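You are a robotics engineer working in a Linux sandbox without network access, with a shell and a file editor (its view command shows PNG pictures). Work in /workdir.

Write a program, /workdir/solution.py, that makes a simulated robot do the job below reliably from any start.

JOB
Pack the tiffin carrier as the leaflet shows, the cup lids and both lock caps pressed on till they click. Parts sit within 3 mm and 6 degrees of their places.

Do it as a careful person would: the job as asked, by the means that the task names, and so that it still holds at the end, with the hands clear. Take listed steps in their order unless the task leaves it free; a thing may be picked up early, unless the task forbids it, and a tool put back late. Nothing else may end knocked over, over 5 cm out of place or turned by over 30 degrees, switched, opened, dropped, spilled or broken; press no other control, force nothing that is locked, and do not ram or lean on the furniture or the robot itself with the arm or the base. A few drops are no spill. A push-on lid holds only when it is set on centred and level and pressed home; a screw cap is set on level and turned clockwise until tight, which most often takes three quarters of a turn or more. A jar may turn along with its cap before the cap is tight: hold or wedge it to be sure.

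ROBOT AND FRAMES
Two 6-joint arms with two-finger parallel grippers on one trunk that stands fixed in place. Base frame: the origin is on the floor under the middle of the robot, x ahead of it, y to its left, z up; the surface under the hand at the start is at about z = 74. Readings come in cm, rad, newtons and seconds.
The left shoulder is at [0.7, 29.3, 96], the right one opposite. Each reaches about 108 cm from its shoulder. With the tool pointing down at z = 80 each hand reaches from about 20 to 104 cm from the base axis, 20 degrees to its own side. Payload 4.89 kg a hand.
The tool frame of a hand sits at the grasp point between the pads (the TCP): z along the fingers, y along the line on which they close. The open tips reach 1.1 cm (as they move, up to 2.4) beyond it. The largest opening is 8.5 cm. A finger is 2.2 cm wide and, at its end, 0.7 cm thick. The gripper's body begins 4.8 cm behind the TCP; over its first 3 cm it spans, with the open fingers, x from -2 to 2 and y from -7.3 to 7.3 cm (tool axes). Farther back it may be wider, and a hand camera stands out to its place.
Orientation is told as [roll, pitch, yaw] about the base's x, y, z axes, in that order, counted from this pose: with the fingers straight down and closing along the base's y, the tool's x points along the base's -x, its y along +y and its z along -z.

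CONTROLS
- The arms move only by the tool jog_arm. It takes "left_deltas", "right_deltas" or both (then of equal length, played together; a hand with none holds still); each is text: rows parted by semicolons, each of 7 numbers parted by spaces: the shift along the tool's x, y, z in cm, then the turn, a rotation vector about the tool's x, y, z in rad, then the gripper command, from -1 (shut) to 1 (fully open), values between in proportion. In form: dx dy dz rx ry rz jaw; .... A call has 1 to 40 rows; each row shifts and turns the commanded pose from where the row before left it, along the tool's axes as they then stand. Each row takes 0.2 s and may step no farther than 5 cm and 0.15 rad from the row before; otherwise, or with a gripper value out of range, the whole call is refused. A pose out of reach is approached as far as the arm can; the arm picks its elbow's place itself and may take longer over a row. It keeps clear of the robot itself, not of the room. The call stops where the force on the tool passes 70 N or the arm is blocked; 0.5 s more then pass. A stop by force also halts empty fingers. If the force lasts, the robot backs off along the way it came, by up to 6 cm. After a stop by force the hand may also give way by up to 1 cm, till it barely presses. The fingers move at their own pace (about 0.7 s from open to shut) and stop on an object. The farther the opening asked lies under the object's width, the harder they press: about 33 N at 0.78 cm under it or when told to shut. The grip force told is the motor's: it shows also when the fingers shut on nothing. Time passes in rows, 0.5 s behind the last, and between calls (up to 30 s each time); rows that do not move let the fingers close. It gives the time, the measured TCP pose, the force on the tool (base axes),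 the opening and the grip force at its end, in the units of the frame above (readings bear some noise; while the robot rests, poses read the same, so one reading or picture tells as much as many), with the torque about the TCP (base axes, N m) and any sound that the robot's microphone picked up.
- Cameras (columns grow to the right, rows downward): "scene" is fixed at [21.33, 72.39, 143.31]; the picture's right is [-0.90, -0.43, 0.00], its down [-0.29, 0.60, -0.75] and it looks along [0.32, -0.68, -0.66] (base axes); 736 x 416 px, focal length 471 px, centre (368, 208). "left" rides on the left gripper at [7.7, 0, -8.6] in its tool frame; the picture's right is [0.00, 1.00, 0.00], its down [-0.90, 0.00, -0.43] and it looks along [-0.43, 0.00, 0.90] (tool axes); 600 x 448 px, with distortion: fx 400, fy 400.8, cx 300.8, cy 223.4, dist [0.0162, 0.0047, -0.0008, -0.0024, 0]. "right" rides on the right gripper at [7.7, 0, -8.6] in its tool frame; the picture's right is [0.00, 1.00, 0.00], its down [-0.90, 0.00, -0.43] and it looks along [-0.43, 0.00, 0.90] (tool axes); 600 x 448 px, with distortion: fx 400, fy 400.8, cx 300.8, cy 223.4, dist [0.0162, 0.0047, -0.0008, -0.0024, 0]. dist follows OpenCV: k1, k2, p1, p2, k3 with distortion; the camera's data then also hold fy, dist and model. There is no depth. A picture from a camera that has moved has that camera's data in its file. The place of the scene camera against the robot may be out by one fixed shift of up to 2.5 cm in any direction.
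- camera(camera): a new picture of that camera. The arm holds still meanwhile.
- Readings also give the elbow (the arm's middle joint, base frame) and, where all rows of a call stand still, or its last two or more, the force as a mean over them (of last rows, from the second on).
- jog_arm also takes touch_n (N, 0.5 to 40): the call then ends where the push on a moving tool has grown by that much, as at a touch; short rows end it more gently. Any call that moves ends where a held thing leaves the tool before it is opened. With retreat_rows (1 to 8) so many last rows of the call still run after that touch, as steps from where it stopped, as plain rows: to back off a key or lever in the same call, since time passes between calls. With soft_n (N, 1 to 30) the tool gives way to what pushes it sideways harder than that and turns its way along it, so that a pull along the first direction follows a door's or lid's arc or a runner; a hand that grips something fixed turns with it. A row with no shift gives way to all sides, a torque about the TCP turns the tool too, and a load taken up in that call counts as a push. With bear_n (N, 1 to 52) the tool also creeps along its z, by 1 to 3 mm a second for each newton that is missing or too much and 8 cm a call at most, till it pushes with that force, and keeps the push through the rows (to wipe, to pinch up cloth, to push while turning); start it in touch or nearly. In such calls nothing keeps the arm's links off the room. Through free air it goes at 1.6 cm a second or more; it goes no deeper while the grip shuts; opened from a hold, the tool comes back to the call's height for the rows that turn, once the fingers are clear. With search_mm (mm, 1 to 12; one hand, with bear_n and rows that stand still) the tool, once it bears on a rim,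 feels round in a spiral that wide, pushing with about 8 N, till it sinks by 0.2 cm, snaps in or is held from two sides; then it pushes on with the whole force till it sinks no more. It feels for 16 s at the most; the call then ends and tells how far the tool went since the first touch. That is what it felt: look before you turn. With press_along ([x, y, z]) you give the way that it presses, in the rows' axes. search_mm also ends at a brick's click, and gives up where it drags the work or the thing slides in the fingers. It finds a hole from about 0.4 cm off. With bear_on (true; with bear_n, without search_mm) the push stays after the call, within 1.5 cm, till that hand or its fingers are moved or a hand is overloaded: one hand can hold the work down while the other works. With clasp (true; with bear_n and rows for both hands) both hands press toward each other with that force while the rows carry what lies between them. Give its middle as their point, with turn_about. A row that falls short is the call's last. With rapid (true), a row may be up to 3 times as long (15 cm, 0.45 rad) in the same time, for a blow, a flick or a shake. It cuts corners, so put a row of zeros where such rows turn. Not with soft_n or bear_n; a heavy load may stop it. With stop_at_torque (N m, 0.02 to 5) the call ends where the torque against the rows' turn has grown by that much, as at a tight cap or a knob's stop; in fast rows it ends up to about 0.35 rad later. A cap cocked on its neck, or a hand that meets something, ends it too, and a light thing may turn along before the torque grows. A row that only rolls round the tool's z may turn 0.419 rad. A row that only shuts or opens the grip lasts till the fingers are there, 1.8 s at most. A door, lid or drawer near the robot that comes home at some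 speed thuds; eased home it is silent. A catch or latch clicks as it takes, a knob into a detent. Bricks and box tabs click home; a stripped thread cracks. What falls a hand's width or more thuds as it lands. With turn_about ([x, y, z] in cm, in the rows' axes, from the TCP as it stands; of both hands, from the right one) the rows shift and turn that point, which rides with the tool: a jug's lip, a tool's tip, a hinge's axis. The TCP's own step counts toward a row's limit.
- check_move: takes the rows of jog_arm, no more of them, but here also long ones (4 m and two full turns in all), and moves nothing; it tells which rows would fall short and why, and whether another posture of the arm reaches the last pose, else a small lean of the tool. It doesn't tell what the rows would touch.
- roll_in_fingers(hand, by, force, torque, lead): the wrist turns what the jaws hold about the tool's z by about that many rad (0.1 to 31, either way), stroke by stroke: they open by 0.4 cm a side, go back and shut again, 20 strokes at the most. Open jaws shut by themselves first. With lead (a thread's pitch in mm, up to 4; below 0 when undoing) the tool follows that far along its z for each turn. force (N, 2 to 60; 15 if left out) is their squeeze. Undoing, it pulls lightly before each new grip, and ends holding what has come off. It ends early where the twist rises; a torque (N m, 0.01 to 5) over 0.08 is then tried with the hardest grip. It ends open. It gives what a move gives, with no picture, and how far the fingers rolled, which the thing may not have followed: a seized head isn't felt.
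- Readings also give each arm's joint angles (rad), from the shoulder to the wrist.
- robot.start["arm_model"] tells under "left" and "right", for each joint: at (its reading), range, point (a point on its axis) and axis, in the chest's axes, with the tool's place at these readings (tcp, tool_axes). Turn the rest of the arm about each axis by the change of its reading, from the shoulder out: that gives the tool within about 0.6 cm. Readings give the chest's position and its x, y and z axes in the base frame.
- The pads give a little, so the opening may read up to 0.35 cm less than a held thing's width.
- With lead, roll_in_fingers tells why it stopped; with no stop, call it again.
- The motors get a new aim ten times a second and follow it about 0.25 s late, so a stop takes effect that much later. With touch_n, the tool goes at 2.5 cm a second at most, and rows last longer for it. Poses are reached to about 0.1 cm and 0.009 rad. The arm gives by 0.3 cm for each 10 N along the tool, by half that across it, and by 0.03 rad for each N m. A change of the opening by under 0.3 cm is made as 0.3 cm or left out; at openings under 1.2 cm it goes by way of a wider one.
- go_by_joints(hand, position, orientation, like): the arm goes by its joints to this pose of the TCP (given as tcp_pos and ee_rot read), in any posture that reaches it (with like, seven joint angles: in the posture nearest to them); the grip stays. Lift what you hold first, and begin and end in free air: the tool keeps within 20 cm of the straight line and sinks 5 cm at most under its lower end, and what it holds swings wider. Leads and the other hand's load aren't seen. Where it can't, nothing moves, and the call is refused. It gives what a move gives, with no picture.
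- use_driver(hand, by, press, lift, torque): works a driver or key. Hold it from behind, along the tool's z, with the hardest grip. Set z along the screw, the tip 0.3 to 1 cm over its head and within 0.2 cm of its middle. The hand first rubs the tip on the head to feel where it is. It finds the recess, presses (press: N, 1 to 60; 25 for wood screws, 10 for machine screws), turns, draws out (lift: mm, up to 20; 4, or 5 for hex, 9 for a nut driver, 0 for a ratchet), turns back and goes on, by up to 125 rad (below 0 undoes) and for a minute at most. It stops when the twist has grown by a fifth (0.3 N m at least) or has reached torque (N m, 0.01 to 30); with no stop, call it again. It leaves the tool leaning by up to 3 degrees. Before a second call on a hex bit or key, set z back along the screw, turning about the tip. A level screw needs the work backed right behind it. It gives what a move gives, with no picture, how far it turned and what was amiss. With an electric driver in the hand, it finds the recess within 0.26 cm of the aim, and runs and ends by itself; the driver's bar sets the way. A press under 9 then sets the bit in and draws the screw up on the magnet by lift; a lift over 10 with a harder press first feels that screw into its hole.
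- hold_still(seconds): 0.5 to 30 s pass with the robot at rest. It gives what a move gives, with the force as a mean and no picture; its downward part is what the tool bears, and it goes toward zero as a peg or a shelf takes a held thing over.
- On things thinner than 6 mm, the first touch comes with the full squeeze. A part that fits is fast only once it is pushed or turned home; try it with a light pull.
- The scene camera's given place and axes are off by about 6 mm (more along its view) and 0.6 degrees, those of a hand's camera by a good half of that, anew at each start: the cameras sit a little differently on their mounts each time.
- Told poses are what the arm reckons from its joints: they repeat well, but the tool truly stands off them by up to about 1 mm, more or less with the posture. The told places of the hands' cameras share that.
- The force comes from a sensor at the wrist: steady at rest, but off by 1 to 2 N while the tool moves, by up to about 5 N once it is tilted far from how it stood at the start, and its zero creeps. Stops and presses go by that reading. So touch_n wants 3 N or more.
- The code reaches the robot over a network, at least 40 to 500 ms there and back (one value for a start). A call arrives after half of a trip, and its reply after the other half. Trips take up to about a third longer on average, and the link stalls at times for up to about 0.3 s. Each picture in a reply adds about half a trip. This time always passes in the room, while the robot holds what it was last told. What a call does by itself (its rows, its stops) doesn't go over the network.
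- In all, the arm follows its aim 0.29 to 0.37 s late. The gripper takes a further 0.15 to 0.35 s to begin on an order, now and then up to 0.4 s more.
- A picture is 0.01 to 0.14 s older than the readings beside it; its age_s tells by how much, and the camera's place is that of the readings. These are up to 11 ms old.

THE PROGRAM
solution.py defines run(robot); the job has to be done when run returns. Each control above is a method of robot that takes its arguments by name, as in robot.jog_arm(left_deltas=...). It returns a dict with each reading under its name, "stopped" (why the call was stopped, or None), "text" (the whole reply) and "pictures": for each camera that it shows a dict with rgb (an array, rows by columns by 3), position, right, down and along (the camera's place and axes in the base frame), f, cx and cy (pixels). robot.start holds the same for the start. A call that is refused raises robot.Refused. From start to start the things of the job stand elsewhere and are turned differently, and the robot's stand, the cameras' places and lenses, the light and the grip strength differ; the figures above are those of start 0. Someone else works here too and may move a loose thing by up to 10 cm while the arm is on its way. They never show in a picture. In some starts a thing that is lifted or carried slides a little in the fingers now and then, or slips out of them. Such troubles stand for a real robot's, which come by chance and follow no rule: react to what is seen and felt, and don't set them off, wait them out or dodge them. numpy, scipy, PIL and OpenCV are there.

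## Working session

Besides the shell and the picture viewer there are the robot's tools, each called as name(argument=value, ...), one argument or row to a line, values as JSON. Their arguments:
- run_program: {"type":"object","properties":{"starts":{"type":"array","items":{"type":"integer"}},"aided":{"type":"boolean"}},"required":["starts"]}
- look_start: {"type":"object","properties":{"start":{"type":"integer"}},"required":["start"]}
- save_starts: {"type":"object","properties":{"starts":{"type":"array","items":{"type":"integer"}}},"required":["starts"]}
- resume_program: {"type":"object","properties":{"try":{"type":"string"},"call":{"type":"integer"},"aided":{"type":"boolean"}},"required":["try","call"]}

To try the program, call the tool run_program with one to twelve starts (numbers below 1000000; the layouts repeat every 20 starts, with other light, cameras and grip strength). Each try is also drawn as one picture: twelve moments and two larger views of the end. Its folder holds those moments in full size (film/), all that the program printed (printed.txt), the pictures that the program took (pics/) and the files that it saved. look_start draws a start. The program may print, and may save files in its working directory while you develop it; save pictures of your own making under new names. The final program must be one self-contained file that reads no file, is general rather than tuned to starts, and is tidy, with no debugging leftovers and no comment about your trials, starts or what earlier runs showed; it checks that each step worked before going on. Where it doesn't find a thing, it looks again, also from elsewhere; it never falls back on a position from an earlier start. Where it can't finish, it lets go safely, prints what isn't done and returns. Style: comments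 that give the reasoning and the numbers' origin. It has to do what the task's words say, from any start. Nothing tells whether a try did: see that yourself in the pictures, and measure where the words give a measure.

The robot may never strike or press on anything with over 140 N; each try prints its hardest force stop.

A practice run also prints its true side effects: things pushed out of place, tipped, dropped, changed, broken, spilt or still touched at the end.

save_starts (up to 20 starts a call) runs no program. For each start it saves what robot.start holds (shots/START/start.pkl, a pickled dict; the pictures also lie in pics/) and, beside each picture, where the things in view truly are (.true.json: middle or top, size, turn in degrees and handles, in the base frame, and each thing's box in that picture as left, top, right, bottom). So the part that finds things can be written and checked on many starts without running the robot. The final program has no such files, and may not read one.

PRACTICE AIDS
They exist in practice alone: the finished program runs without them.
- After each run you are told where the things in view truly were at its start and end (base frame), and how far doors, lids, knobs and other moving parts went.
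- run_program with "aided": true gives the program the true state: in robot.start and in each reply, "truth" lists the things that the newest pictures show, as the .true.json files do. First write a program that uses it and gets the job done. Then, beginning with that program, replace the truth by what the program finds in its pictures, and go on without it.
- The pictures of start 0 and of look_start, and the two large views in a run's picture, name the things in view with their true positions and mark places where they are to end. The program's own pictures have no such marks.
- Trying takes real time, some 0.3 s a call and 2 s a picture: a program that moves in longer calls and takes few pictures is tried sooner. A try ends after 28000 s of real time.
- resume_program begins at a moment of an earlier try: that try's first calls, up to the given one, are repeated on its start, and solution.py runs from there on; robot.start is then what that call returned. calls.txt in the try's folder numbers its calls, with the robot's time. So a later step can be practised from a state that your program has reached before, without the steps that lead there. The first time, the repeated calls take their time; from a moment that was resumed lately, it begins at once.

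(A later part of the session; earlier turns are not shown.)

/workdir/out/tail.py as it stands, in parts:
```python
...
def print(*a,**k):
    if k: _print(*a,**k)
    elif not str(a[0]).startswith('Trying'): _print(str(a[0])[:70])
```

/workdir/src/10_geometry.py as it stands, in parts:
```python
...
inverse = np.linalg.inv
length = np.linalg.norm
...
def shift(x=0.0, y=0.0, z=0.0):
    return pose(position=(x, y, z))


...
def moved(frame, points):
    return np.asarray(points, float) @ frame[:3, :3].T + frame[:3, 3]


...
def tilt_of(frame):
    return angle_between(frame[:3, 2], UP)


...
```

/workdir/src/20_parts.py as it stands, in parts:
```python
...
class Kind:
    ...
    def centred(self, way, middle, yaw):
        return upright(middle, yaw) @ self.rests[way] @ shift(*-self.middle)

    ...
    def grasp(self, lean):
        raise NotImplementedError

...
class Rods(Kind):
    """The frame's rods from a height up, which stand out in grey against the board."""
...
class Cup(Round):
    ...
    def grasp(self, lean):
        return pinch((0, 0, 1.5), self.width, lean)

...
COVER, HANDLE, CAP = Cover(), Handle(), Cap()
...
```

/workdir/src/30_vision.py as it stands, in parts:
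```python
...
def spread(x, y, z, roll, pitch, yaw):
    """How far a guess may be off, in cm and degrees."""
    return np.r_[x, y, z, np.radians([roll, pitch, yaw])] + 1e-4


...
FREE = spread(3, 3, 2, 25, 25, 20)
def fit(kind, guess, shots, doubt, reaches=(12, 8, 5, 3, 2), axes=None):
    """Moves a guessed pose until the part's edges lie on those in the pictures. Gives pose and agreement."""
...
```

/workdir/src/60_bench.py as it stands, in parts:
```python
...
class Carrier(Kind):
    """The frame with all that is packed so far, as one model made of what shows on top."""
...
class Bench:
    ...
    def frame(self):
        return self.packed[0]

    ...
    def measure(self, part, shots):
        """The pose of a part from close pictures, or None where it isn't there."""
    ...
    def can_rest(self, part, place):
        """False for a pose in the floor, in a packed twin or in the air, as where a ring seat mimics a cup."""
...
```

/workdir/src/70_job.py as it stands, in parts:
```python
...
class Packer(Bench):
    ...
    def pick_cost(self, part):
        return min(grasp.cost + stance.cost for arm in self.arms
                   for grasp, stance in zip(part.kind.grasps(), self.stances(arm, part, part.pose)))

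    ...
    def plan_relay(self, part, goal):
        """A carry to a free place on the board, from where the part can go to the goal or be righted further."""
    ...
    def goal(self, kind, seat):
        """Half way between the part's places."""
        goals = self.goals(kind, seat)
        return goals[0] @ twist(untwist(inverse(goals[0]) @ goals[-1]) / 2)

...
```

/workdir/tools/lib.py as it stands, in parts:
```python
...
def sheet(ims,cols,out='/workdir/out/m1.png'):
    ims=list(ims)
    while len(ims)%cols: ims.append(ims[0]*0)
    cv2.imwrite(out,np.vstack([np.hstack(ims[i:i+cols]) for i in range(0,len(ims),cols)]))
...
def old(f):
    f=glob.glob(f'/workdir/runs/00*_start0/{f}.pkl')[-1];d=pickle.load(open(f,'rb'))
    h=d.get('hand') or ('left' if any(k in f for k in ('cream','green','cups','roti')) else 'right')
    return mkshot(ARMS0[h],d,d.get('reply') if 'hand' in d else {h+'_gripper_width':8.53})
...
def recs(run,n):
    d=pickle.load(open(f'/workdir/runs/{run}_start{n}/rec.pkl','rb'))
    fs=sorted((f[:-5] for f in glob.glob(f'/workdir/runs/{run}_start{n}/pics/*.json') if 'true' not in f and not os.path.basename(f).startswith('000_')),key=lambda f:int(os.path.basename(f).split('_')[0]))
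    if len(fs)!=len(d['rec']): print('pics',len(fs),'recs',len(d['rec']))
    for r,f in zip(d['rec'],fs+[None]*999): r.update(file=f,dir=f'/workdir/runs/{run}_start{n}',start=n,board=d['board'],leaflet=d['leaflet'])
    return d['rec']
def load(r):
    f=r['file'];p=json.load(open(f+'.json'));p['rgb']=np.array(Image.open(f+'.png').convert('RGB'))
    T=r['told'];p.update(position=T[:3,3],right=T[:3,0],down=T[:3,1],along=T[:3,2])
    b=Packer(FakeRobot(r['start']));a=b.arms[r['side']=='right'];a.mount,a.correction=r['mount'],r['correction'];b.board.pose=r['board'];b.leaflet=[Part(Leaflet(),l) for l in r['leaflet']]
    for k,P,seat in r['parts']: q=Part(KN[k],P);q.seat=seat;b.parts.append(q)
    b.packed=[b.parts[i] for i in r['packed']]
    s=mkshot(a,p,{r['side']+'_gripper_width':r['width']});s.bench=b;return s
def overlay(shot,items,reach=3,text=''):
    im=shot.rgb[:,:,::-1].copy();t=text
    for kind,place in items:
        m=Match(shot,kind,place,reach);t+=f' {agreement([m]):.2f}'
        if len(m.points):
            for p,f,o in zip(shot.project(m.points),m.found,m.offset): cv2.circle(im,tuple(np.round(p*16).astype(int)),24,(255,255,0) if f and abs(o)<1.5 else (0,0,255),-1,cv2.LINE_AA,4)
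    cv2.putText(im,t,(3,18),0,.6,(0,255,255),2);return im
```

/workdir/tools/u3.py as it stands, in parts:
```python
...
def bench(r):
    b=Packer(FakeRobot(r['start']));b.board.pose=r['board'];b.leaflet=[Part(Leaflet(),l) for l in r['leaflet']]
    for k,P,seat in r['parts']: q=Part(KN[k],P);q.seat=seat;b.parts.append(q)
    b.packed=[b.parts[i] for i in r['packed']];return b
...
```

View /workdir/out/m1.png

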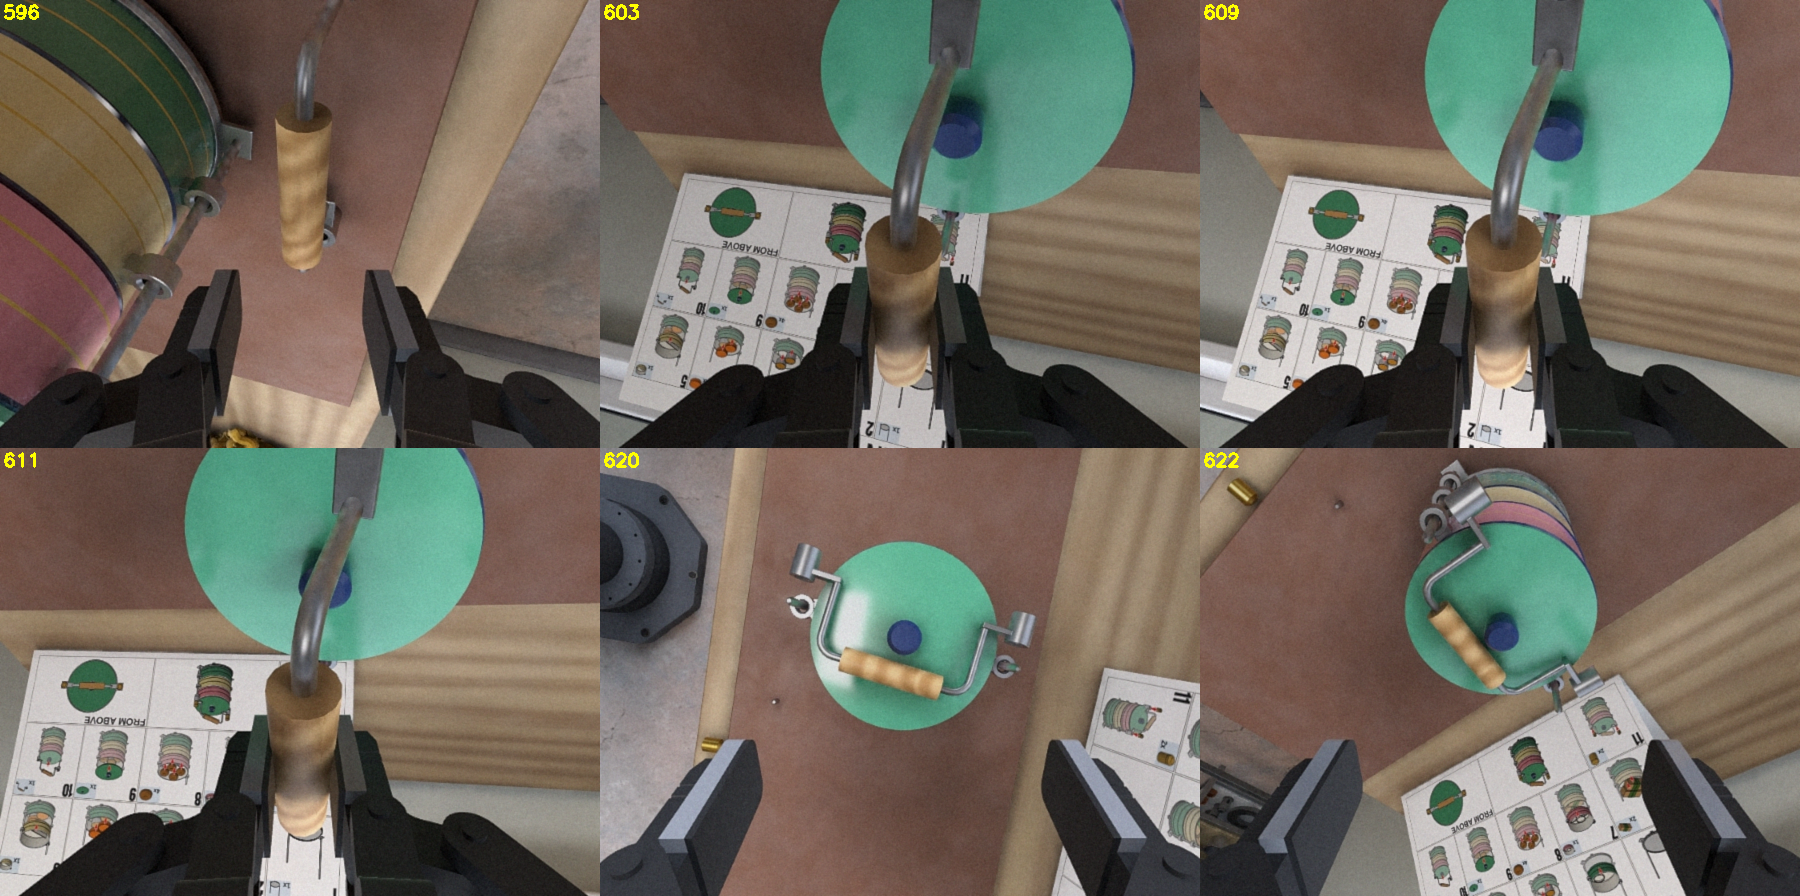

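```bash
cd /workdir && export OMP_NUM_THREADS=1 && tail -qn1 runs/043_start*/log.txt | tr '\n' ' '; ls -la --time-style=full-iso runs/047_start10*/log.txt | awk '{print $7}' | cut -c1-8 | tr '\n' ' '; echo; cat src/30_vision.py | sed -n 1,250p; cat > tools/z16.py <<'E'
exec(open('/workdir/tools/lib.py').read())
R=recs('047',1002);ims=[]
for i,r in enumerate(R):
    if r['n'] in(603,609,611):
        s=load(r);b=s.bench
        ims.append(overlay(s,[(HANDLE,s.tool@r['hold']),(Carrier(b.packed),b.frame.pose)],text=str(r['n'])))
    if r['n'] in(620,622,626):
        s=load(r);b=s.bench;h=[p for p in b.parts if p.kind is HANDLE][0]
        ims.append(overlay(s,[(HANDLE,h.pose)],text=str(r['n'])))
sheet(ims,3)
E
python tools/z16.py
```

```text
[663 1643s] real 2360 [708 2023s] real 2799 [724 1871s] real 2715 [651 1588s] real 2313 [697 1916s] real 2610 [636 1676s] real 2398 [685 2002s] real 2789 [700 1817s] real 2571 [696 1795s] real 2543 [663 1617s] real 2361 [738 1928s] real 2720 [667 1743s] real 2482 04:07:01 04:05:04 04:37:27 04:12:23 04:02:56 03:58:31 04:05:49 04:04:36 04:06:52 04:09:38 04:03:13 04:12:26 

# ---------------------------------------------------------------------------- seeing

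class Shot:
    """A hand camera's picture, with what is needed to lay a model over it."""

    def __init__(self, picture, arm):
        self.arm, self.tool, self.told = arm, arm.aim, told_camera(picture)
        self.focal = np.array([picture["f"], picture.get("fy", picture["f"])])
        self.centre = np.array([picture["cx"], picture["cy"]])
        self.lens = np.array(picture.get("dist", np.zeros(5)), float)
        rgb = cv2.GaussianBlur(picture["rgb"].astype(np.float32), (0, 0), 0.7)
        self.size = np.array(rgb.shape[1::-1])
        # Ratios of colours hold through shade and exposure; the added 4 tames the grain in the dark.
        red, green, blue = cv2.split(np.log(rgb + 4))
        self.tinted = np.dstack([red - green, green - blue, rgb.mean(2)])
        # Where the red nears the top of its range, orange things are washed out by about this much.
        self.glare = 0.3 * np.clip((rgb[..., 0] - 220) / 30, 0, 1)
        # Each channel is scaled so that a step of 1 within two pixels stands clear of the grain.
        self.channels = [rgb.mean(2) / 7, ((red + green) / 2 - blue + self.glare) / 0.07, (green - blue) / 0.035,
                         (green - red) / 0.07, (red - 2 * green + blue) / 0.04, rgb.mean(2) / 7]
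        fingers = finger_boxes(arm.reading("gripper_width"))
        self.fingers = np.vstack([fingers, fingers[:, [0, 1, 3, 2, 4, 5]] * (1, 1, -1, -1, 1, 1)])
        self.load = None  # the outline of a held part, once `hide` has marked it
        self.tiers = []   # those in which the part in question may lie

    @property
    def camera(self):
        return self.told @ self.arm.correction

    @property
    def eye(self):
        return self.camera[:3, 3]

    @property
    def colours(self):
        """Each pixel's log(red / green), log(green / blue) and brightness, as in white light."""
        return self.tinted - np.float32([*self.arm.tint, 0])

    def project(self, points):
        local = moved(inverse(self.camera), points)
        x, y = (local[:, :2] / np.maximum(local[:, 2:], 0.1)).clip(-3, 3).T
        k1, k2, p1, p2 = self.lens[:4]
        r2 = x * x + y * y
        gain = 1 + k1 * r2 + k2 * r2 * r2
        return self.centre + self.focal * np.c_[x * gain + 2 * p1 * x * y + p2 * (r2 + 2 * x * x),
                                                y * gain + 2 * p2 * x * y + p1 * (r2 + 2 * y * y)]

    def point_at(self, pixel, z):
        """Where a pixel's ray meets a level plane. The lens bends it too little to matter here."""
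        ray = self.camera[:3, :3] @ np.r_[(pixel - self.centre) / self.focal, 1]
        return self.eye + ray * (z - self.eye[2]) / min(ray[2], -0.05)

    def shows(self, points):
        """Which points lie in the picture and are hidden by neither the fingers, the load nor a tier."""
        pixels = self.project(points)
        shown = ((pixels > 3) & (pixels < self.size - 4)).all(1)
        if self.load is not None:
            shown &= sample(self.load, pixels[:, None])[:, 0] == 0
        for tier in self.tiers:
            to_tier = inverse(tier.pose)
            shown &= ~tier.kind.hides(moved(to_tier, points), moved(to_tier, self.eye))
        low = shown & (pixels[:, 1] > self.centre[1])  # the fingers are in the picture's lower half
        if low.any():
            to_tool = inverse(self.tool)
            eye = moved(to_tool, self.eye)
            rays = (moved(to_tool, points[low]) - eye + 1e-9).T[:, None]
            sides = [(self.fingers[:, k::2] + grow - eye).T[..., None] / rays for k, grow in ((0, -0.05), (1, 0.05))]
            enter, leave = np.minimum(*sides).max(0), np.maximum(*sides).min(0)
            shown[low] = ~((enter < leave) & (enter > 0) & (enter < 0.97)).any(0)
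        return shown

    def hide(self, points):
        self.load = np.zeros(self.size[::-1], np.uint8)
        hull = cv2.convexHull(self.project(points).astype(np.int32))
        cv2.fillConvexPoly(self.load, hull, 255)
        cv2.polylines(self.load, [hull], True, 255, 12)

    def mask(self, colour, leeway=0.0):
        low, high = np.reshape(colour, (2, 2)).T + self.arm.tint + [[-leeway], [leeway]]
        warmer, yellower, light = cv2.split(self.tinted)
        return np.uint8((warmer + self.glare > low[0]) & (warmer < high[0]) & (light > 25)
                        & (yellower + self.glare / 2 > low[1]) & (yellower < high[1]))


def sample(image, pixels):
    """The image's values at (..., 2) pixel positions."""
    grid = pixels.astype(np.float32).reshape(len(pixels), -1, 2)
    values = cv2.remap(image, grid, None, cv2.INTER_LINEAR, borderMode=cv2.BORDER_REPLICATE)
    return values.reshape(pixels.shape[:-1] + image.shape[2:])


class Match:
    """A model's edges laid over a picture, each with the way to the nearest such edge in it."""

    def __init__(self, shot, kind, place, reach):
        edges = kind.edges_at(place, shot.eye, any(gap_between(place, tier.pose) < 6.5 for tier in shot.tiers))
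        points = moved(place, edges[:, :3])
        shown = shot.shows(points)
        self.shot, self.enough_shown = shot, shown.mean() > kind.least_shown
        edges, self.points = edges[shown], points[shown]
        self.offset, self.found = np.zeros(len(edges)), np.zeros(len(edges), bool)
        self.worth = np.where(edges[:, 6] == EITHER, 0.8, 1)  # a step of either sign is more easily met by chance
        self.pull = np.zeros((len(edges), 3))  # how a point's motion moves its edge, in px per cm
        if len(edges):
            self.search(edges, place, reach)

    def search(self, edges, place, reach):
        shot = self.shot
        pixels = shot.project(self.points)
        along = unit(shot.project(self.points + 0.01 * edges[:, 3:6] @ place[:3, :3].T) - pixels)
        outward = along[:, ::-1] * (-1, 1)
        steps = np.arange(-reach - 2, reach + 3)
        lines = (pixels[:, None, None] + outward[:, None, None] * steps[:, None, None]
                 + along[:, None, None] * np.array([-1, 0, 1])[:, None])
        profile = np.zeros((len(edges), len(steps)))
        for channel in set(edges[:, 6].astype(int)):
            rows = edges[:, 6] == channel
            profile[rows] = sample(shot.channels[channel], lines[rows]).mean(2)
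        fall = profile[:, :-2] - profile[:, 2:]
        fall = np.where(edges[:, 6:] == EITHER, abs(fall), fall)
        before, here, after, steps = fall[:, :-2], fall[:, 1:-1], fall[:, 2:], steps[2:-2]
        merit = np.where((here >= before) & (here > after) & (here > 1),
                         np.sqrt(abs(here)) * np.exp(-(steps / reach) ** 2), 0)
        best = np.arange(len(edges)), merit.argmax(1)
        bend = np.minimum(before[best] - 2 * here[best] + after[best], -1e-6)
        self.offset = steps[best[1]] + np.clip((before[best] - after[best]) / bend / 2, -0.5, 0.5)
        self.found = merit[best] > 0
        local = moved(inverse(shot.camera), self.points)
        slope = np.c_[outward, -(outward * local[:, :2]).sum(1) / local[:, 2]]
        self.pull = shot.focal[0] / local[:, 2:] * slope @ shot.camera[:3, :3].T

    def levers(self, axes):
        """How the edges move with a twist of the part in these axes."""
        return np.c_[self.pull @ axes[:3, :3], np.cross(self.points - axes[:3, 3], self.pull) @ axes[:3, :3]]


def agreement(matches, within=1.5):
    """The share of the shown edges that the pictures bear out; 0 where too little is shown."""
    if not any(match.enough_shown for match in matches):
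        return 0.0
    return np.concatenate([m.worth * m.found * np.exp(-(m.offset / within) ** 2 / 2) for m in matches]).mean()


def robust_step(matches, levers, reach, spread, so_far):
    """The least-squares step that closes the offsets, held by a prior and deaf to stray edges."""
    offsets = np.concatenate([match.offset for match in matches])
    found = np.concatenate([match.found for match in matches])
    stiffness = np.diag(1 / np.square(spread))
    step = np.zeros(len(spread))
    for scale in (reach, reach / 2, reach / 4, reach / 4):
        weights = found / (1 + ((offsets - levers @ step) / max(scale, 0.7)) ** 2) / max(scale, 1.5) ** 2
        step = np.linalg.solve((levers.T * weights) @ levers + stiffness,
                               (levers.T * weights) @ offsets - stiffness @ so_far)
    return step


def spread(x, y, z, roll, pitch, yaw):
    """How far a guess may be off, in cm and degrees."""
    return np.r_[x, y, z, np.radians([roll, pitch, yaw])] + 1e-4


LEVEL = spread(3, 3, 0.15, 0, 0, 20)
FREE = spread(3, 3, 2, 25, 25, 20)


def fit(kind, guess, shots, doubt, reaches=(12, 8, 5, 3, 2), axes=None):
    """Moves a guessed pose until the part's edges lie on those in the pictures. Gives pose and agreement."""
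    axes = shift(*moved(guess, kind.middle)) if axes is None else axes
    change, place = np.zeros(6), guess
    for reach in reaches:
        matches = [Match(shot, kind, place, reach) for shot in shots]
        change += robust_step(matches, np.vstack([m.levers(axes) for m in matches]), reach, doubt, change)
        place = axes @ twist(change) @ inverse(axes) @ guess
    return place, agreement([Match(shot, kind, place, 3) for shot in shots])


def best_fit(kind, guesses, shots, doubt, keep=3, reaches=(12, 8, 5, 3, 2), axes=None, possible=lambda place: True):
    """Fits from the most promising of several guesses and gives the best outcome."""
    if len(guesses) > keep:
        guesses = sorted(guesses, key=lambda guess: -agreement(
            [Match(shot, kind, guess, reaches[0]) for shot in shots], reaches[0] / 3))[:keep]
    fits = (fit(kind, guess, shots, doubt, reaches, axes) for guess in guesses)
    return max(((place, score * possible(place)) for place, score in fits), key=lambda result: result[1])


def spun(kind, place, degrees):
    """The pose turned about the vertical through the part's mark."""
    axis = shift(*moved(place, kind.mark))
    return axis @ turn("z", degrees) @ inverse(axis) @ place


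def fit_any_yaw(kind, guess, shot, doubt):
    """As fit, for a part that may be turned any way about the vertical."""
    if kind.spin < 180 and abs(guess[2, 0 if kind is CAP else 2]) > 0.7:  # it is round
        return fit(kind, guess, [shot], doubt, (8, 5, 3))
    for step, reaches in ((15, (8, 5, 3)), (6, (4, 3, 2))):
        guesses = [spun(kind, guess, angle) for angle in range(0, 180 if tilt_of(guess) < 45 else 360, step)]
        guess, score = best_fit(kind, guesses, [shot], doubt, 2, reaches)
    return guess, score


def settled(kind, guess, shots):
    """As fit, from a near guess. The part is taken to rest flat unless a tilt fits clearly better."""
    place, score = fit(kind, guess, shots, FREE, (5, 3, 2))
    flat, flat_score = fit(kind, kind.levelled(place), shots, spread(1, 1, 1, 0, 0, 10), (5, 3, 2))
    return (flat, flat_score) if flat_score > score - 0.07 else (place, score)


def tipped(kind, place, by=24):
    """The pose tipped to four sides, as a part lies across the board's edge."""
    middle = shift(*moved(place, kind.middle))
    return [middle @ turn("z", way) @ turn("x", by) @ turn("z", -way) @ inverse(middle) @ place
            for way in yaw_of(place) + np.arange(0, 360, 90)]


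def rod_tip_offset(shot, tip):
    """How far a rod's tip stands from where it is expected, across the line of sight. None if it isn't clear.

    The steel is lighter than some things behind it and darker than others, so any step along its outline counts.
    """
    sight = unit(tip - shot.eye)
    right = unit(np.cross(sight, UP))
    edges = outline(tip + lathe([(0.3, -1.3), (0.3, -0.36), (0.12, 0)], count=32), shot.eye, LIGHT, 40)
    edges = edges[edges[:, 2] > tip[2] - 1]  # lower down, the handle's sleeve is behind it
    offsets = np.array([a * right + b * np.cross(right, sight)
                        for a in np.linspace(-0.3, 0.3, 31) for b in np.linspace(-0.24, 0.24, 25)])
    image, across = np.dstack([shot.channels[k] for k in (LIGHT, WARM, GREEN)]), unit(np.cross(edges[:, 3:6], sight))
    inner, outer = (sample(image, shot.project((offsets[:, None] + edges[:, :3] + side * across).reshape(-1, 3))
                           .reshape(len(offsets), -1, 2)) for side in (-0.035, 0.035))
    scores = (np.tanh(length(inner - outer, axis=2) / 3) * shot.shows(edges[:, :3])).mean(1)
    best = np.argmax(scores - length(offsets, axis=1) ** 2 / 2)
    # From above, the sleeve's bore mimics it. From the side, stray edges score up to 0.73.
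    return offsets[best] if scores[best] > 0.75 and sight[2] > -0.85 else None


def patches(shot, colour, area, z, leeway):
    """The middles of the patches in a picture that have this colour and, at this height, about this area."""
    scale = shot.focal[0] / length(shot.point_at(shot.centre, z) - shot.eye)
    # Closing bridges a string, a rod or a hole; opening parts neighbours that touch in the picture.
    mask = shot.mask(colour, leeway)
    for operation, size in ((cv2.MORPH_CLOSE, 0.7), (cv2.MORPH_OPEN, 0.3 * math.sqrt(area))):
        brush = cv2.getStructuringElement(cv2.MORPH_ELLIPSE, (round(size * scale / 2) * 2 + 1,) * 2)
        mask = cv2.morphologyEx(mask, operation, brush)
    _, _, stats, middles = cv2.connectedComponentsWithStats(mask)
    for pixels, middle in zip(stats[1:, cv2.CC_STAT_AREA], middles[1:]):
        point, right, below = (shot.point_at(middle + step, z) for step in ((0, 0), (1, 0), (0, 1)))
        if 0.45 < pixels * length(np.cross(right - point, below - point)) / area < 2.4:
            yield point
```

View /workdir/out/m1.png

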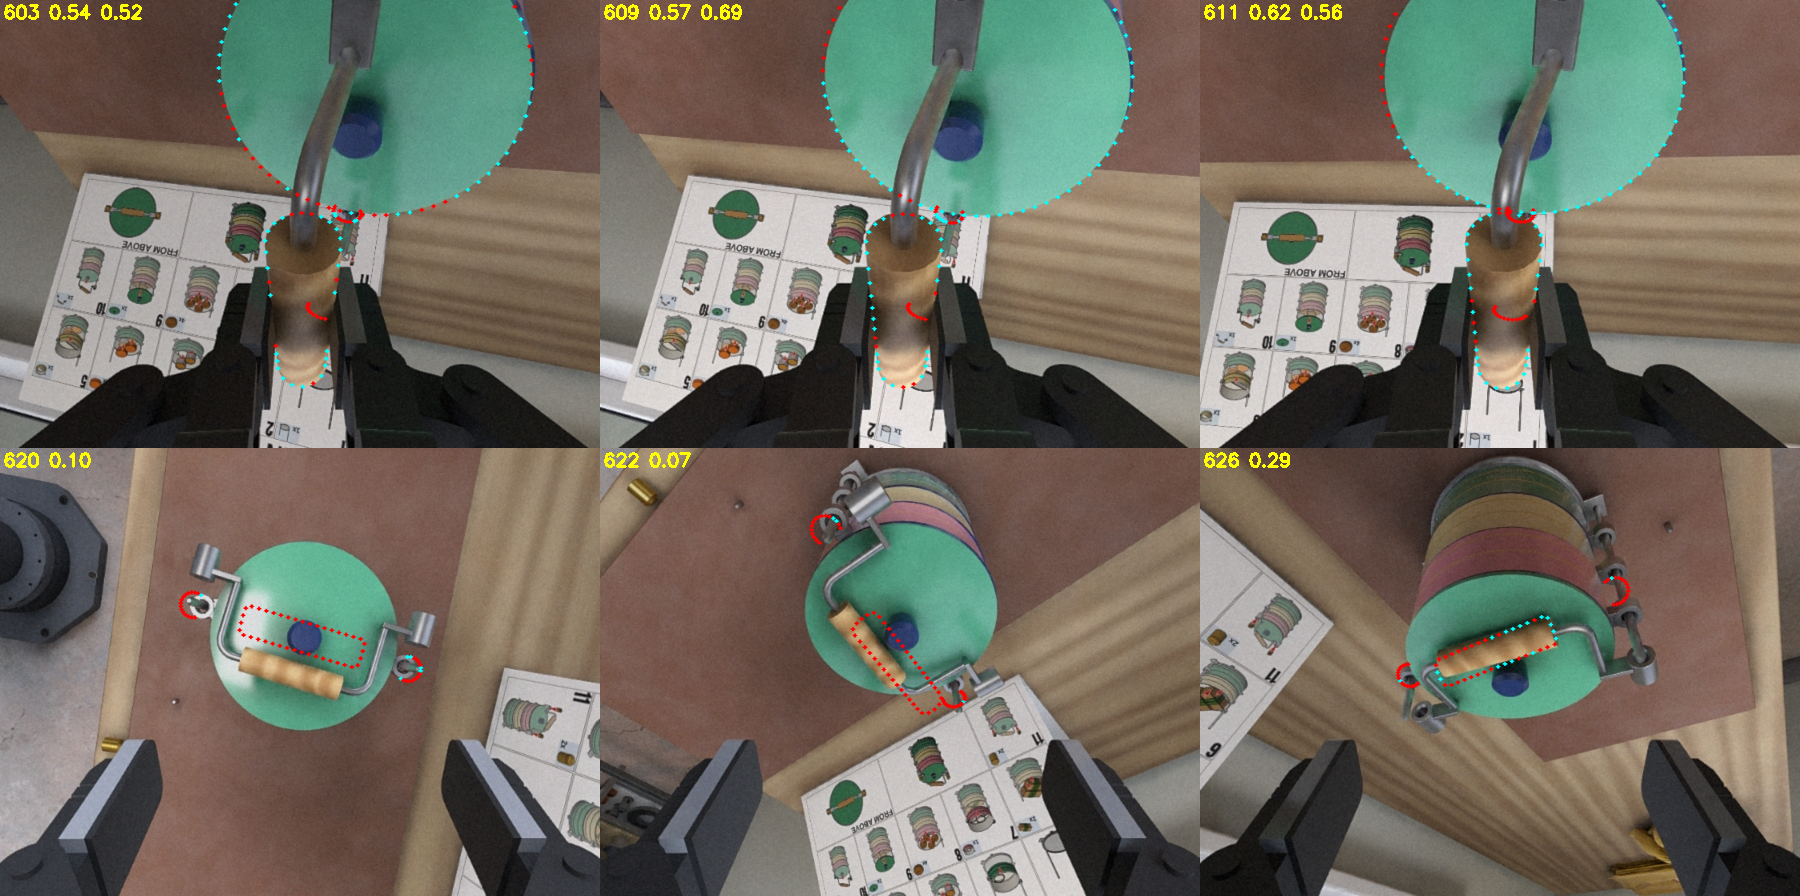

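```bash
cd /workdir && export OMP_NUM_THREADS=1 && sed -n 1,215p src/20_parts.py; grep -n "class Cover" -A28 src/20_parts.py
```

```text
# ---------------------------------------------------------------------------- the parts
# Sizes are measured from close pictures of the parts. A part's frame stands at its foot as it
# rests on the board, with x along its eyes, sleeves or length.

TABLE, BOARD = 74.0, 75.0
ROD_X, ROD_TOP = 8.0, 18.9
TOO_HARD = 16  # a plan's cost; one with 2 mm of room at both ends and the arm stretched stays under it
LIGHT, WARM, YELLOW, GREEN, RED, EITHER = range(6)  # the channels of a Shot; the last is light, up or down


def edge(points, channel):
    """Samples of an edge. Seen from the camera, the channel is higher to the left of their order."""
    return np.c_[points, unit(np.gradient(points, axis=0)), np.full(len(points), channel)]


def reverse(edges):
    return edges * (1, 1, 1, -1, -1, -1, 1)


def straight(start, end, count=None):
    count = count or 2 + round(2 * length(np.subtract(end, start)))
    return np.linspace(start, end, count)


def lathe(profile, middle=(0, 0), count=None):
    """Points on a turned shape that is given as (radius, z) pairs."""
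    return np.vstack([circle(radius, z, middle, count) for radius, z in profile])


def wall(radius, top, middle=(0, 0)):
    return lathe([(radius, z) for z in np.arange(top, 0, -0.8)], middle)


def outline(body, eye, channel, count=48):
    """The edge that a convex body shows to an eye."""
    rays = body - eye
    along = unit(rays.mean(0))
    right = unit(np.cross(along, np.eye(3)[np.argmin(abs(along))]))
    flat = np.c_[rays @ right, rays @ np.cross(right, along)] / (rays @ along)[:, None]
    hull = cv2.convexHull(flat.astype(np.float32), returnPoints=False).ravel()
    hull = np.r_[hull, hull[0]]
    run = np.r_[0, np.cumsum(length(np.diff(flat[hull], axis=0), axis=1))]
    steps = (np.arange(count) + 0.5) * run[-1] / count
    return edge(np.stack([np.interp(steps, run, body[hull, axis]) for axis in range(3)], 1), channel)


def flanks(posts, eye):
    """The long edges of upright steel cylinders, which are less red than the board."""
    edges = np.vstack([outline(post, eye, GREEN, 22) for post in posts])
    return edges[abs(edges[:, 5]) > 0.9]


def tip_reach(opening):
    """How far the fingertips lie beyond the TCP: 2.4 when shut, less as their 5.7 cm links swing out."""
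    return 2.4 - 5.7 + math.sqrt(5.7 ** 2 - max(opening / 2 - 0.6, 0) ** 2)


def pinch(point, opening, lean=0.0):
    """The tool pose with the middle of the fingertips at a point, leaning about the closing line."""
    return shift(*point) @ turn("y", lean) @ DOWN @ shift(z=-tip_reach(opening))


def edge_pinch(point, opening, lean):
    """As pinch, but where the 2.2 cm wide fingertips lean, it is their lower edge that lies at the point."""
    return pinch(point, opening, lean) @ shift(x=1.1 * np.sign(lean))


Grasp = collections.namedtuple("Grasp", "cost tool width")  # the tool's pose is in the part's frame


class Kind:
    """What the program knows about one sort of part."""

    name = None
    count = 1           # how many there are
    colour = None       # limits of log(red / green) and log(green / blue) of a telling patch
    patch = None        # that patch's area and height
    height = None
    body = None         # points that span its outline
    shell = None        # points that a hand has to keep clear of
    spin = 15           # it looks and fits the same after a turn by so many degrees
    distance = 19       # from where a close look is taken
    width = None        # between the pads
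    squeeze = 9.0       # how much less is asked to hold it; from 0.78 on that is the full force
    play = 0.7          # room for each finger on the way down to it
    drop = 0.0          # it is let go this far over its place; with 0 it is set down by touch
    leans = (0, 6, -6, 12, -12, 18, -18, 24, -24)
    soft = False        # it dents, so the fingers feel their way to it
    threaded = False    # it goes over or between the rods
    eye = None          # where a rod enters it
    least_shown = 0.25  # the share of its edges that a picture has to show
    rests = (np.eye(4),)  # the ways in which it can lie, the usual one first
    righted = (0, 0, 1)   # for each of them, the way into which one carry brings it
    # How it can move between the flat pads: along them, across them and down, and about these ways.
    slack = (0.02, 0.05, 1, 1, 10, 1)

    @property
    def middle(self):
        return np.array([0, 0, self.height / 2])

    @property
    def mark(self):
        """What its patch is centred on, however it lies."""
        return self.middle

    @property
    def radius(self):
        return length(self.shell[:, :2], axis=1).max()

    def edges(self, eye):
        return outline(self.body, eye, WARM)

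    def edges_at(self, place, eye, in_tier):
        """The edges that it shows at a place, in its own frame."""
        return self.edges(moved(inverse(place), eye))

    def sight(self, way):
        """The colour, the area and the middle of its patch as it lies at the origin in this way."""
        area, height = self.patch
        return self.colour, area, moved(self.resting(way), self.mark) if way else np.array([0, 0, height])

    def spins(self):
        return [turn("z", angle) for angle in range(0, 360, self.spin)]

    def rest_of(self, place):
        """The number of the way of lying that is nearest to a pose, and its yaw."""
        options = [(way, place @ spin @ inverse(rest)) for way, rest in enumerate(self.rests) for spin in self.spins()]
        way, level = max(options, key=lambda option: round(option[1][2, 2], 6))
        return way, yaw_of(level)

    def centred(self, way, middle, yaw):
        return upright(middle, yaw) @ self.rests[way] @ shift(*-self.middle)

    def resting(self, way, spot=(0, 0, 0), yaw=0):
        """Its pose as it lies on a spot in one of its ways."""
        place = self.centred(way, (0, 0, 0), yaw)
        return shift(*spot) @ shift(z=-moved(place, self.body if way else [(0, 0, 0)])[:, 2].min()) @ place

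    def levelled(self, place):
        """The nearest pose in which the part rests flat."""
        way, yaw = self.rest_of(place)
        return self.centred(way, moved(place, self.middle), yaw)

    def grasp(self, lean):
        raise NotImplementedError

    def grasps(self):
        """The ways to hold it. An upright tool is the plainest; a lean gains reach or room."""
        return [Grasp(abs(lean) / 12, self.grasp(lean), self.width) for lean in self.leans]


class Frame(Kind):
    """A steel plate with two upright rods, over which all the rest is threaded."""

    name = "frame"
    colour, patch = (-0.15, 0.1, -0.22, 0.09), (163, 1.3)
    height, spin, distance = 1.4, 180, 32
    body = lathe([(7.2, 0.5), (7.2, 1.4)])
    shell = np.vstack([lathe([(r, 1.4) for r in (2, 4, 6, 7.2)])]
                      + [lathe([(0.3, z) for z in np.arange(ROD_TOP, 0, -0.8)], (x, 0), 4) for x in (-ROD_X, ROD_X)])

    def edges(self, eye):
        rim = circle(7.2, 1.4, count=64)
        found = [edge(rim, LIGHT)[abs(rim[:, 1]) > 1.2]]
        for sign in (-1, 1):  # the lugs that carry the rods
            corners = sign * np.array([[7.4, -1, 0], [8.75, -1, 0], [8.75, 1, 0], [7.4, 1, 0]]) + (0, 0, 1.26)
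            found += [edge(straight(a, b, 7)[1:-1], LIGHT) for a, b in zip(corners, corners[1:])]
        return np.vstack(found)


class Rods(Kind):
    """The frame's rods from a height up, which stand out in grey against the board."""

    height = 0

    def __init__(self, low):
        self.rods = [lathe([(0.3, low), (0.3, min(low + 6.5, ROD_TOP - 0.9))], (x, 0), 16) for x in (-ROD_X, ROD_X)]

    def edges(self, eye):
        return flanks(self.rods, eye)


def ring_ends(z):
    """The free outer edges of the two steel rings that go over the rods."""
    rings = np.vstack([edge(circle(0.88, z, (x, 0), 24), LIGHT) for x in (-ROD_X, ROD_X)])
    return rings[abs(rings[:, 0]) > 7.6]


class Tier(Kind):
    """White inside with a navy rim. It is pinched by its wall, as it is too wide for the jaws."""

    colour, patch = (-0.15, 0.12, -0.2, 0.12), (139, 5.1)
    height, spin, distance = 5.2, 180, 29
    width, play, threaded, eye = 0.44, 1.1, True, (ROD_X, 0, 4.2)
    leans = (0, 12, -12, 24, -24)
    slack = (0.15, 0.1, 1, 2, 10, 3)  # the pads align its wall, so sliding along them only turns it
    body = lathe([(6.3, 0), (6.9, 1.5), (6.9, 5.2)])
    rim = edge(circle(6.663, 5.1, count=72), LIGHT)
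    eyes = ring_ends(4.62)
    shell = np.vstack([wall(6.9, 5.2), circle(6.66, 5.2), eyes[:, :3], lathe([(1, 0.5), (3, 0.5), (5, 0.5)])])

    def __init__(self, name, paint, fittings):
        self.name = name
        self.paint = paint  # the outer wall's log(red / green) and log(green / blue)
        self.fittings = np.vstack(fittings)
        self.shell = np.vstack([self.shell, self.fittings[:, :3]])

    def hides(self, points, eye):
        """Which points inside it lie behind its wall, or behind the cream tier's divider."""
        def sight_lines(z):
            return points + (eye - points) * ((z - points[:, 2]) / (eye[2] - points[:, 2]))[:, None]

        _, y, z = points.T
        hidden = length(sight_lines(5.2)[:, :2], axis=1) > 6.4
372:class Cover(Kind):
373-    """A green disc that is held by its knob."""
374-
375-    name = "cover"
376-    colour, patch = (-1.0, -0.13, -0.05, 0.45), (145, 0.9)
377-    height, distance, width = 3.3, 29, 2.39
378-    play, threaded = 1.1, True
379-    body = lathe([(6.94, 0.7), (6.94, 1.0)], count=72)
380-    shell = np.vstack([lathe([(r, 0.95) for r in (2.5, 4, 5.5, 6.9)]), wall(1.2, 3.3)])
381-
382-    def edges(self, eye):
383-        return outline(self.body, eye, GREEN, 72)
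384-
385-    def grasp(self, lean):
386-        return pinch((0, 0, 1.4 + 0.8 * abs(math.sin(math.radians(lean)))), self.width, lean)
387-
388-
389-class Handle(Kind):
390-    """A wooden bar on a steel bow, with a sleeve for each rod."""
391-
392-    name = "handle"
393-    colour, patch = (0.1, 0.45, 0.25, 0.65), (13, 6.8)  # the wooden bar
394-    height, spin, distance, width = 7.7, 180, 27, 1.77
395-    play, threaded, eye = 1.1, True, (ROD_X, 0, 0)
396-    slack = (0.1, 0.1, 1, 10, 10, 1.5)  # the round bar can also roll
397-    rests, mark, leans = (np.eye(4), turn("x", 90)), (0, 0, 6.83), Tier.leans
398-    sleeves = ring_ends(2.2)
399-    steel = [lathe([(radius, low), (radius, high)], (side * x, 0), 24)  # its legs and sleeves
400-             for x, radius, low, high in ((5.52, 0.24, 2.0, 5.4), (ROD_X, 0.84, 0, 2.2)) for side in (-1, 1)]
```

```bash
cd /workdir && export OMP_NUM_THREADS=1 && cat > tools/z17.py <<'E'
exec(open('/workdir/tools/lib.py').read())
# where are the rods, once the cover is on: by the cover, by the pose kept from before, by the rods themselves
E=[]
for d in sorted(glob.glob('/workdir/runs/04[123]_start*')):
    run,n=os.path.basename(d).split('_start');R=recs(run,int(n))
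    first=[i for i,r in enumerate(R) if any(r['parts'][j][0]=='cover' for j in r['packed'])]
    if not first: continue
    i=first[0];a,b=R[i-2],R[i-1]
    try: S=[load(a),load(b)]
    except Exception as e: continue
    t=[x for r in (a,b) for x in r['truth'] if 'frame' in x['name']]
    if not t: continue
    t=np.array(t[-1]['centre'][:2]);old=S[1].bench.frame.pose;new=R[i]['parts'][R[i]['packed'][0]][1]
    P,sc=fit(Rods(16.2),old,S,spread(0.1,0.1,0,0,0,0.6),(5,3,2,2))
    E.append(np.r_[new[:2,3]-t,old[:2,3]-t,P[:2,3]-t,sc])
E=np.array(E);print(len(E))
for k,nm in enumerate(('cover','kept','rods')):
    e=length(E[:,2*k:2*k+2],axis=1);print(nm,'rms %.3f'%np.sqrt((e**2).mean()),np.sort(e)[-6:])
print(np.sort(E[:,6]))
E
python tools/z17.py; for r in 041 042 043 047; do for d in runs/${r}_start*; do awk '/ATTEMPT handle/{f=1} /ATTEMPT lock/{f=0} f' $d/log.txt | awk -v d=$d '/ carry /{for(i=1;i<=NF;i++) if($i=="lean") l=$(i+1)} /   left /{s=s" "$NF} / hold /{for(i=1;i<=NF;i++) if($i=="sc") c=c" "$(i+1)} END{printf "%s L%s sc%s left%s | ", substr(d,15), l, c, s}'; done; echo; done
```

```text
35
cover rms 0.163 [0.22 0.22 0.23 0.24 0.26 0.29]
kept rms 0.152 [0.2  0.21 0.21 0.21 0.24 0.26]
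rods rms 0.140 [0.19 0.2  0.21 0.21 0.21 0.23]
[0.44 0.45 0.47 0.49 0.5  0.5  0.52 0.52 0.52 0.53 0.54 0.54 0.54 0.54 0.55 0.55 0.55 0.55 0.56 0.56 0.56 0.56 0.56 0.57 0.57 0.57 0.6  0.6  0.6  0.6  0.62 0.63 0.63 0.63 0.65]
261 L0,0 sc 0.63 left 0.30 | 262 L28,28 sc 0.60 left | 263 L12,12 sc 0.54 left | 264 L28,28 sc 0.66 left | 265 L0,0 sc 0.64 left 0.31 | 266 L0,0 sc 0.61 left 0.38 | 267 L0,0 sc 0.63 left 0.34 | 268 L0,0 sc 0.68 left 0.32 | 269 L12,12 sc 0.74 left | 270 L0,0 sc 0.62 left 0.27 | 276 L24,24 sc 0.63 left 0.49 | 277 L0,0 sc 0.55 left 0.37 | 
262 L28,28 sc 0.62 left 0.28 | 264 L28,28 sc 0.66 left | 266 L12,12 sc 0.75 left | 277 L0,0 sc 0.59 left 0.41 | 280 L0,0 sc 0.65 left 0.31 | 291 L0,0 sc 0.60 left 0.31 | 292 L0,0 sc 0.52 left 0.42 | 293 L0,0 sc 0.65 left 0.22 | 294 L12,12 sc 0.54 left | 295 L0,0 sc 0.57 left 0.35 | 298 L24,24 sc 0.50 left 0.63 0.39 | 299 L0,0 sc 0.64 left 0.30 | 
301 L0,0 sc 0.67 left 0.33 | 302 L28,28 sc 0.61 left 0.30 | 303 L0,0 sc 0.60 left 0.25 | 304 L19,19 sc 0.58 left 0.34 | 305 L sc left | 306 L0,0 sc 0.56 left 0.28 | 307 L0,0 sc 0.61 left 0.28 | 308 L0,0 sc 0.68 left 0.33 | 309 L12,12 sc 0.77 left | 310 L0,0 sc 0.59 left 0.28 | 316 L24,24 sc 0.48 left 0.41 | 317 L0,0 sc 0.58 left 0.47 | 
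1000 L0,0 sc 0.70 left 0.36 | 1001 L0,0 sc 0.56 left 0.29 | 1002 L28,28 sc 0.64 0.72 0.63 left 0.50 3.34 0.55 | 1003 L12,12 sc 0.53 left 0.35 | 1004 L28,28 sc 0.57 left 0.39 | 1005 L0,0 sc 0.70 left 0.35 | 1006 L0,0 sc 0.59 left 0.39 | 1007 L32,32 sc 0.76 left 0.28 | 1008 L0,0 sc 0.59 left 0.33 | 1009 L12,12 sc 0.80 left | 1010 L0,0 sc 0.57 left 0.28 | 1011 L0,0 sc 0.68 left 0.46 | 
```

```bash
cd /workdir && export OMP_NUM_THREADS=1 && cat >> tools/z17.py <<'E'
for nm,a,b in(('cover-kept',0,2),('cover-rods',0,4),('kept-rods',2,4)):
    e=length(E[:,a:a+2]-E[:,b:b+2],axis=1);print(nm,'rms %.3f'%np.sqrt((e**2).mean()),np.sort(e)[-6:])
print('mean',E.mean(0))
for k,nm in enumerate(('cover','kept','rods')): print(nm,E[:,2*k:2*k+2].std(0))
R=recs('047',1002);S=[load(r) for r in R if r['n'] in(587,589)];old=S[-1].bench.frame.pose;print(len(S),old[:2,3],fit(Rods(16.2),old,S,spread(0.1,0.1,0,0,0,0.6),(5,3,2,2))[0][:2,3])
E
python tools/z17.py | tail -8; cat > tools/z18.py <<'E'
exec(open('/workdir/tools/lib.py').read())
R=recs('047',1002);S=[load(r) for r in R if r['n'] in(620,622)];b=S[0].bench
for s in S: s.arm=S[0].arm
h=[p for p in b.parts if p.kind is HANDLE][0]
best=[]
for yaw in(173,-7):
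  for z in(91.8,92.3):
    P,sc=fit(HANDLE,HANDLE.centred(1,(82.4,-7.7,z),yaw),S,FREE,(24,14,8,5,3,2));print(yaw,z,moved(P,HANDLE.middle),tilt_of(P),sc,b.can_rest(h,P));best.append((sc,P))
P=max(best,key=lambda x:x[0])[1]
Q=b.measure(h,S);print(moved(Q,HANDLE.middle),tilt_of(Q))
sheet([overlay(s,[(HANDLE,X)]) for X in(P,Q) for s in S],2)
h.pose=P;b.pins=[]
print(b.pick_cost(h))
try:
    p=b.plan_relay(h,b.goal(HANDLE,shift(z=15.3)));print(p.cost,p.arm.side,p.grasp.cost,p.grasp.width,(p.put.tool@inverse(p.grasp.tool)))
except Setback as e: print(e)
E
python tools/z18.py
```

```text
cover-kept rms 0.063 [0.09 0.09 0.11 0.11 0.11 0.11]
cover-rods rms 0.071 [0.1  0.1  0.11 0.11 0.13 0.14]
kept-rods rms 0.046 [0.06 0.06 0.07 0.08 0.08 0.09]
mean [ 0.04 -0.02  0.05 -0.02  0.05 -0.03  0.55]
cover [0.1  0.12]
kept [0.09 0.11]
rods [0.08 0.1 ]
2 [82.52 -7.89] [82.51 -7.86]
173 91.8 [82.57 -8.64 92.15] 61.228601257197845 0.157324407515166 True
173 92.3 [82.72 -9.42 92.4 ] 75.00296009077454 0.15674399434114372 True
-7 91.8 [82.81 -7.8  92.88] 93.99333668502932 0.5318496041870232 True
-7 92.3 [82.8  -7.81 92.9 ] 94.02486150135921 0.5340395636877144 True
[82.56 -9.09 90.43] 33.108780790382646
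5.537853638719527
18.988757282765008 right 8.25 1.77 [[ 0.71 -0.71 -0.   73.9 ]
 [ 0.71  0.71  0.    6.81]
 [ 0.    0.    1.   75.  ]
 [ 0.    0.    0.    1.  ]]
```

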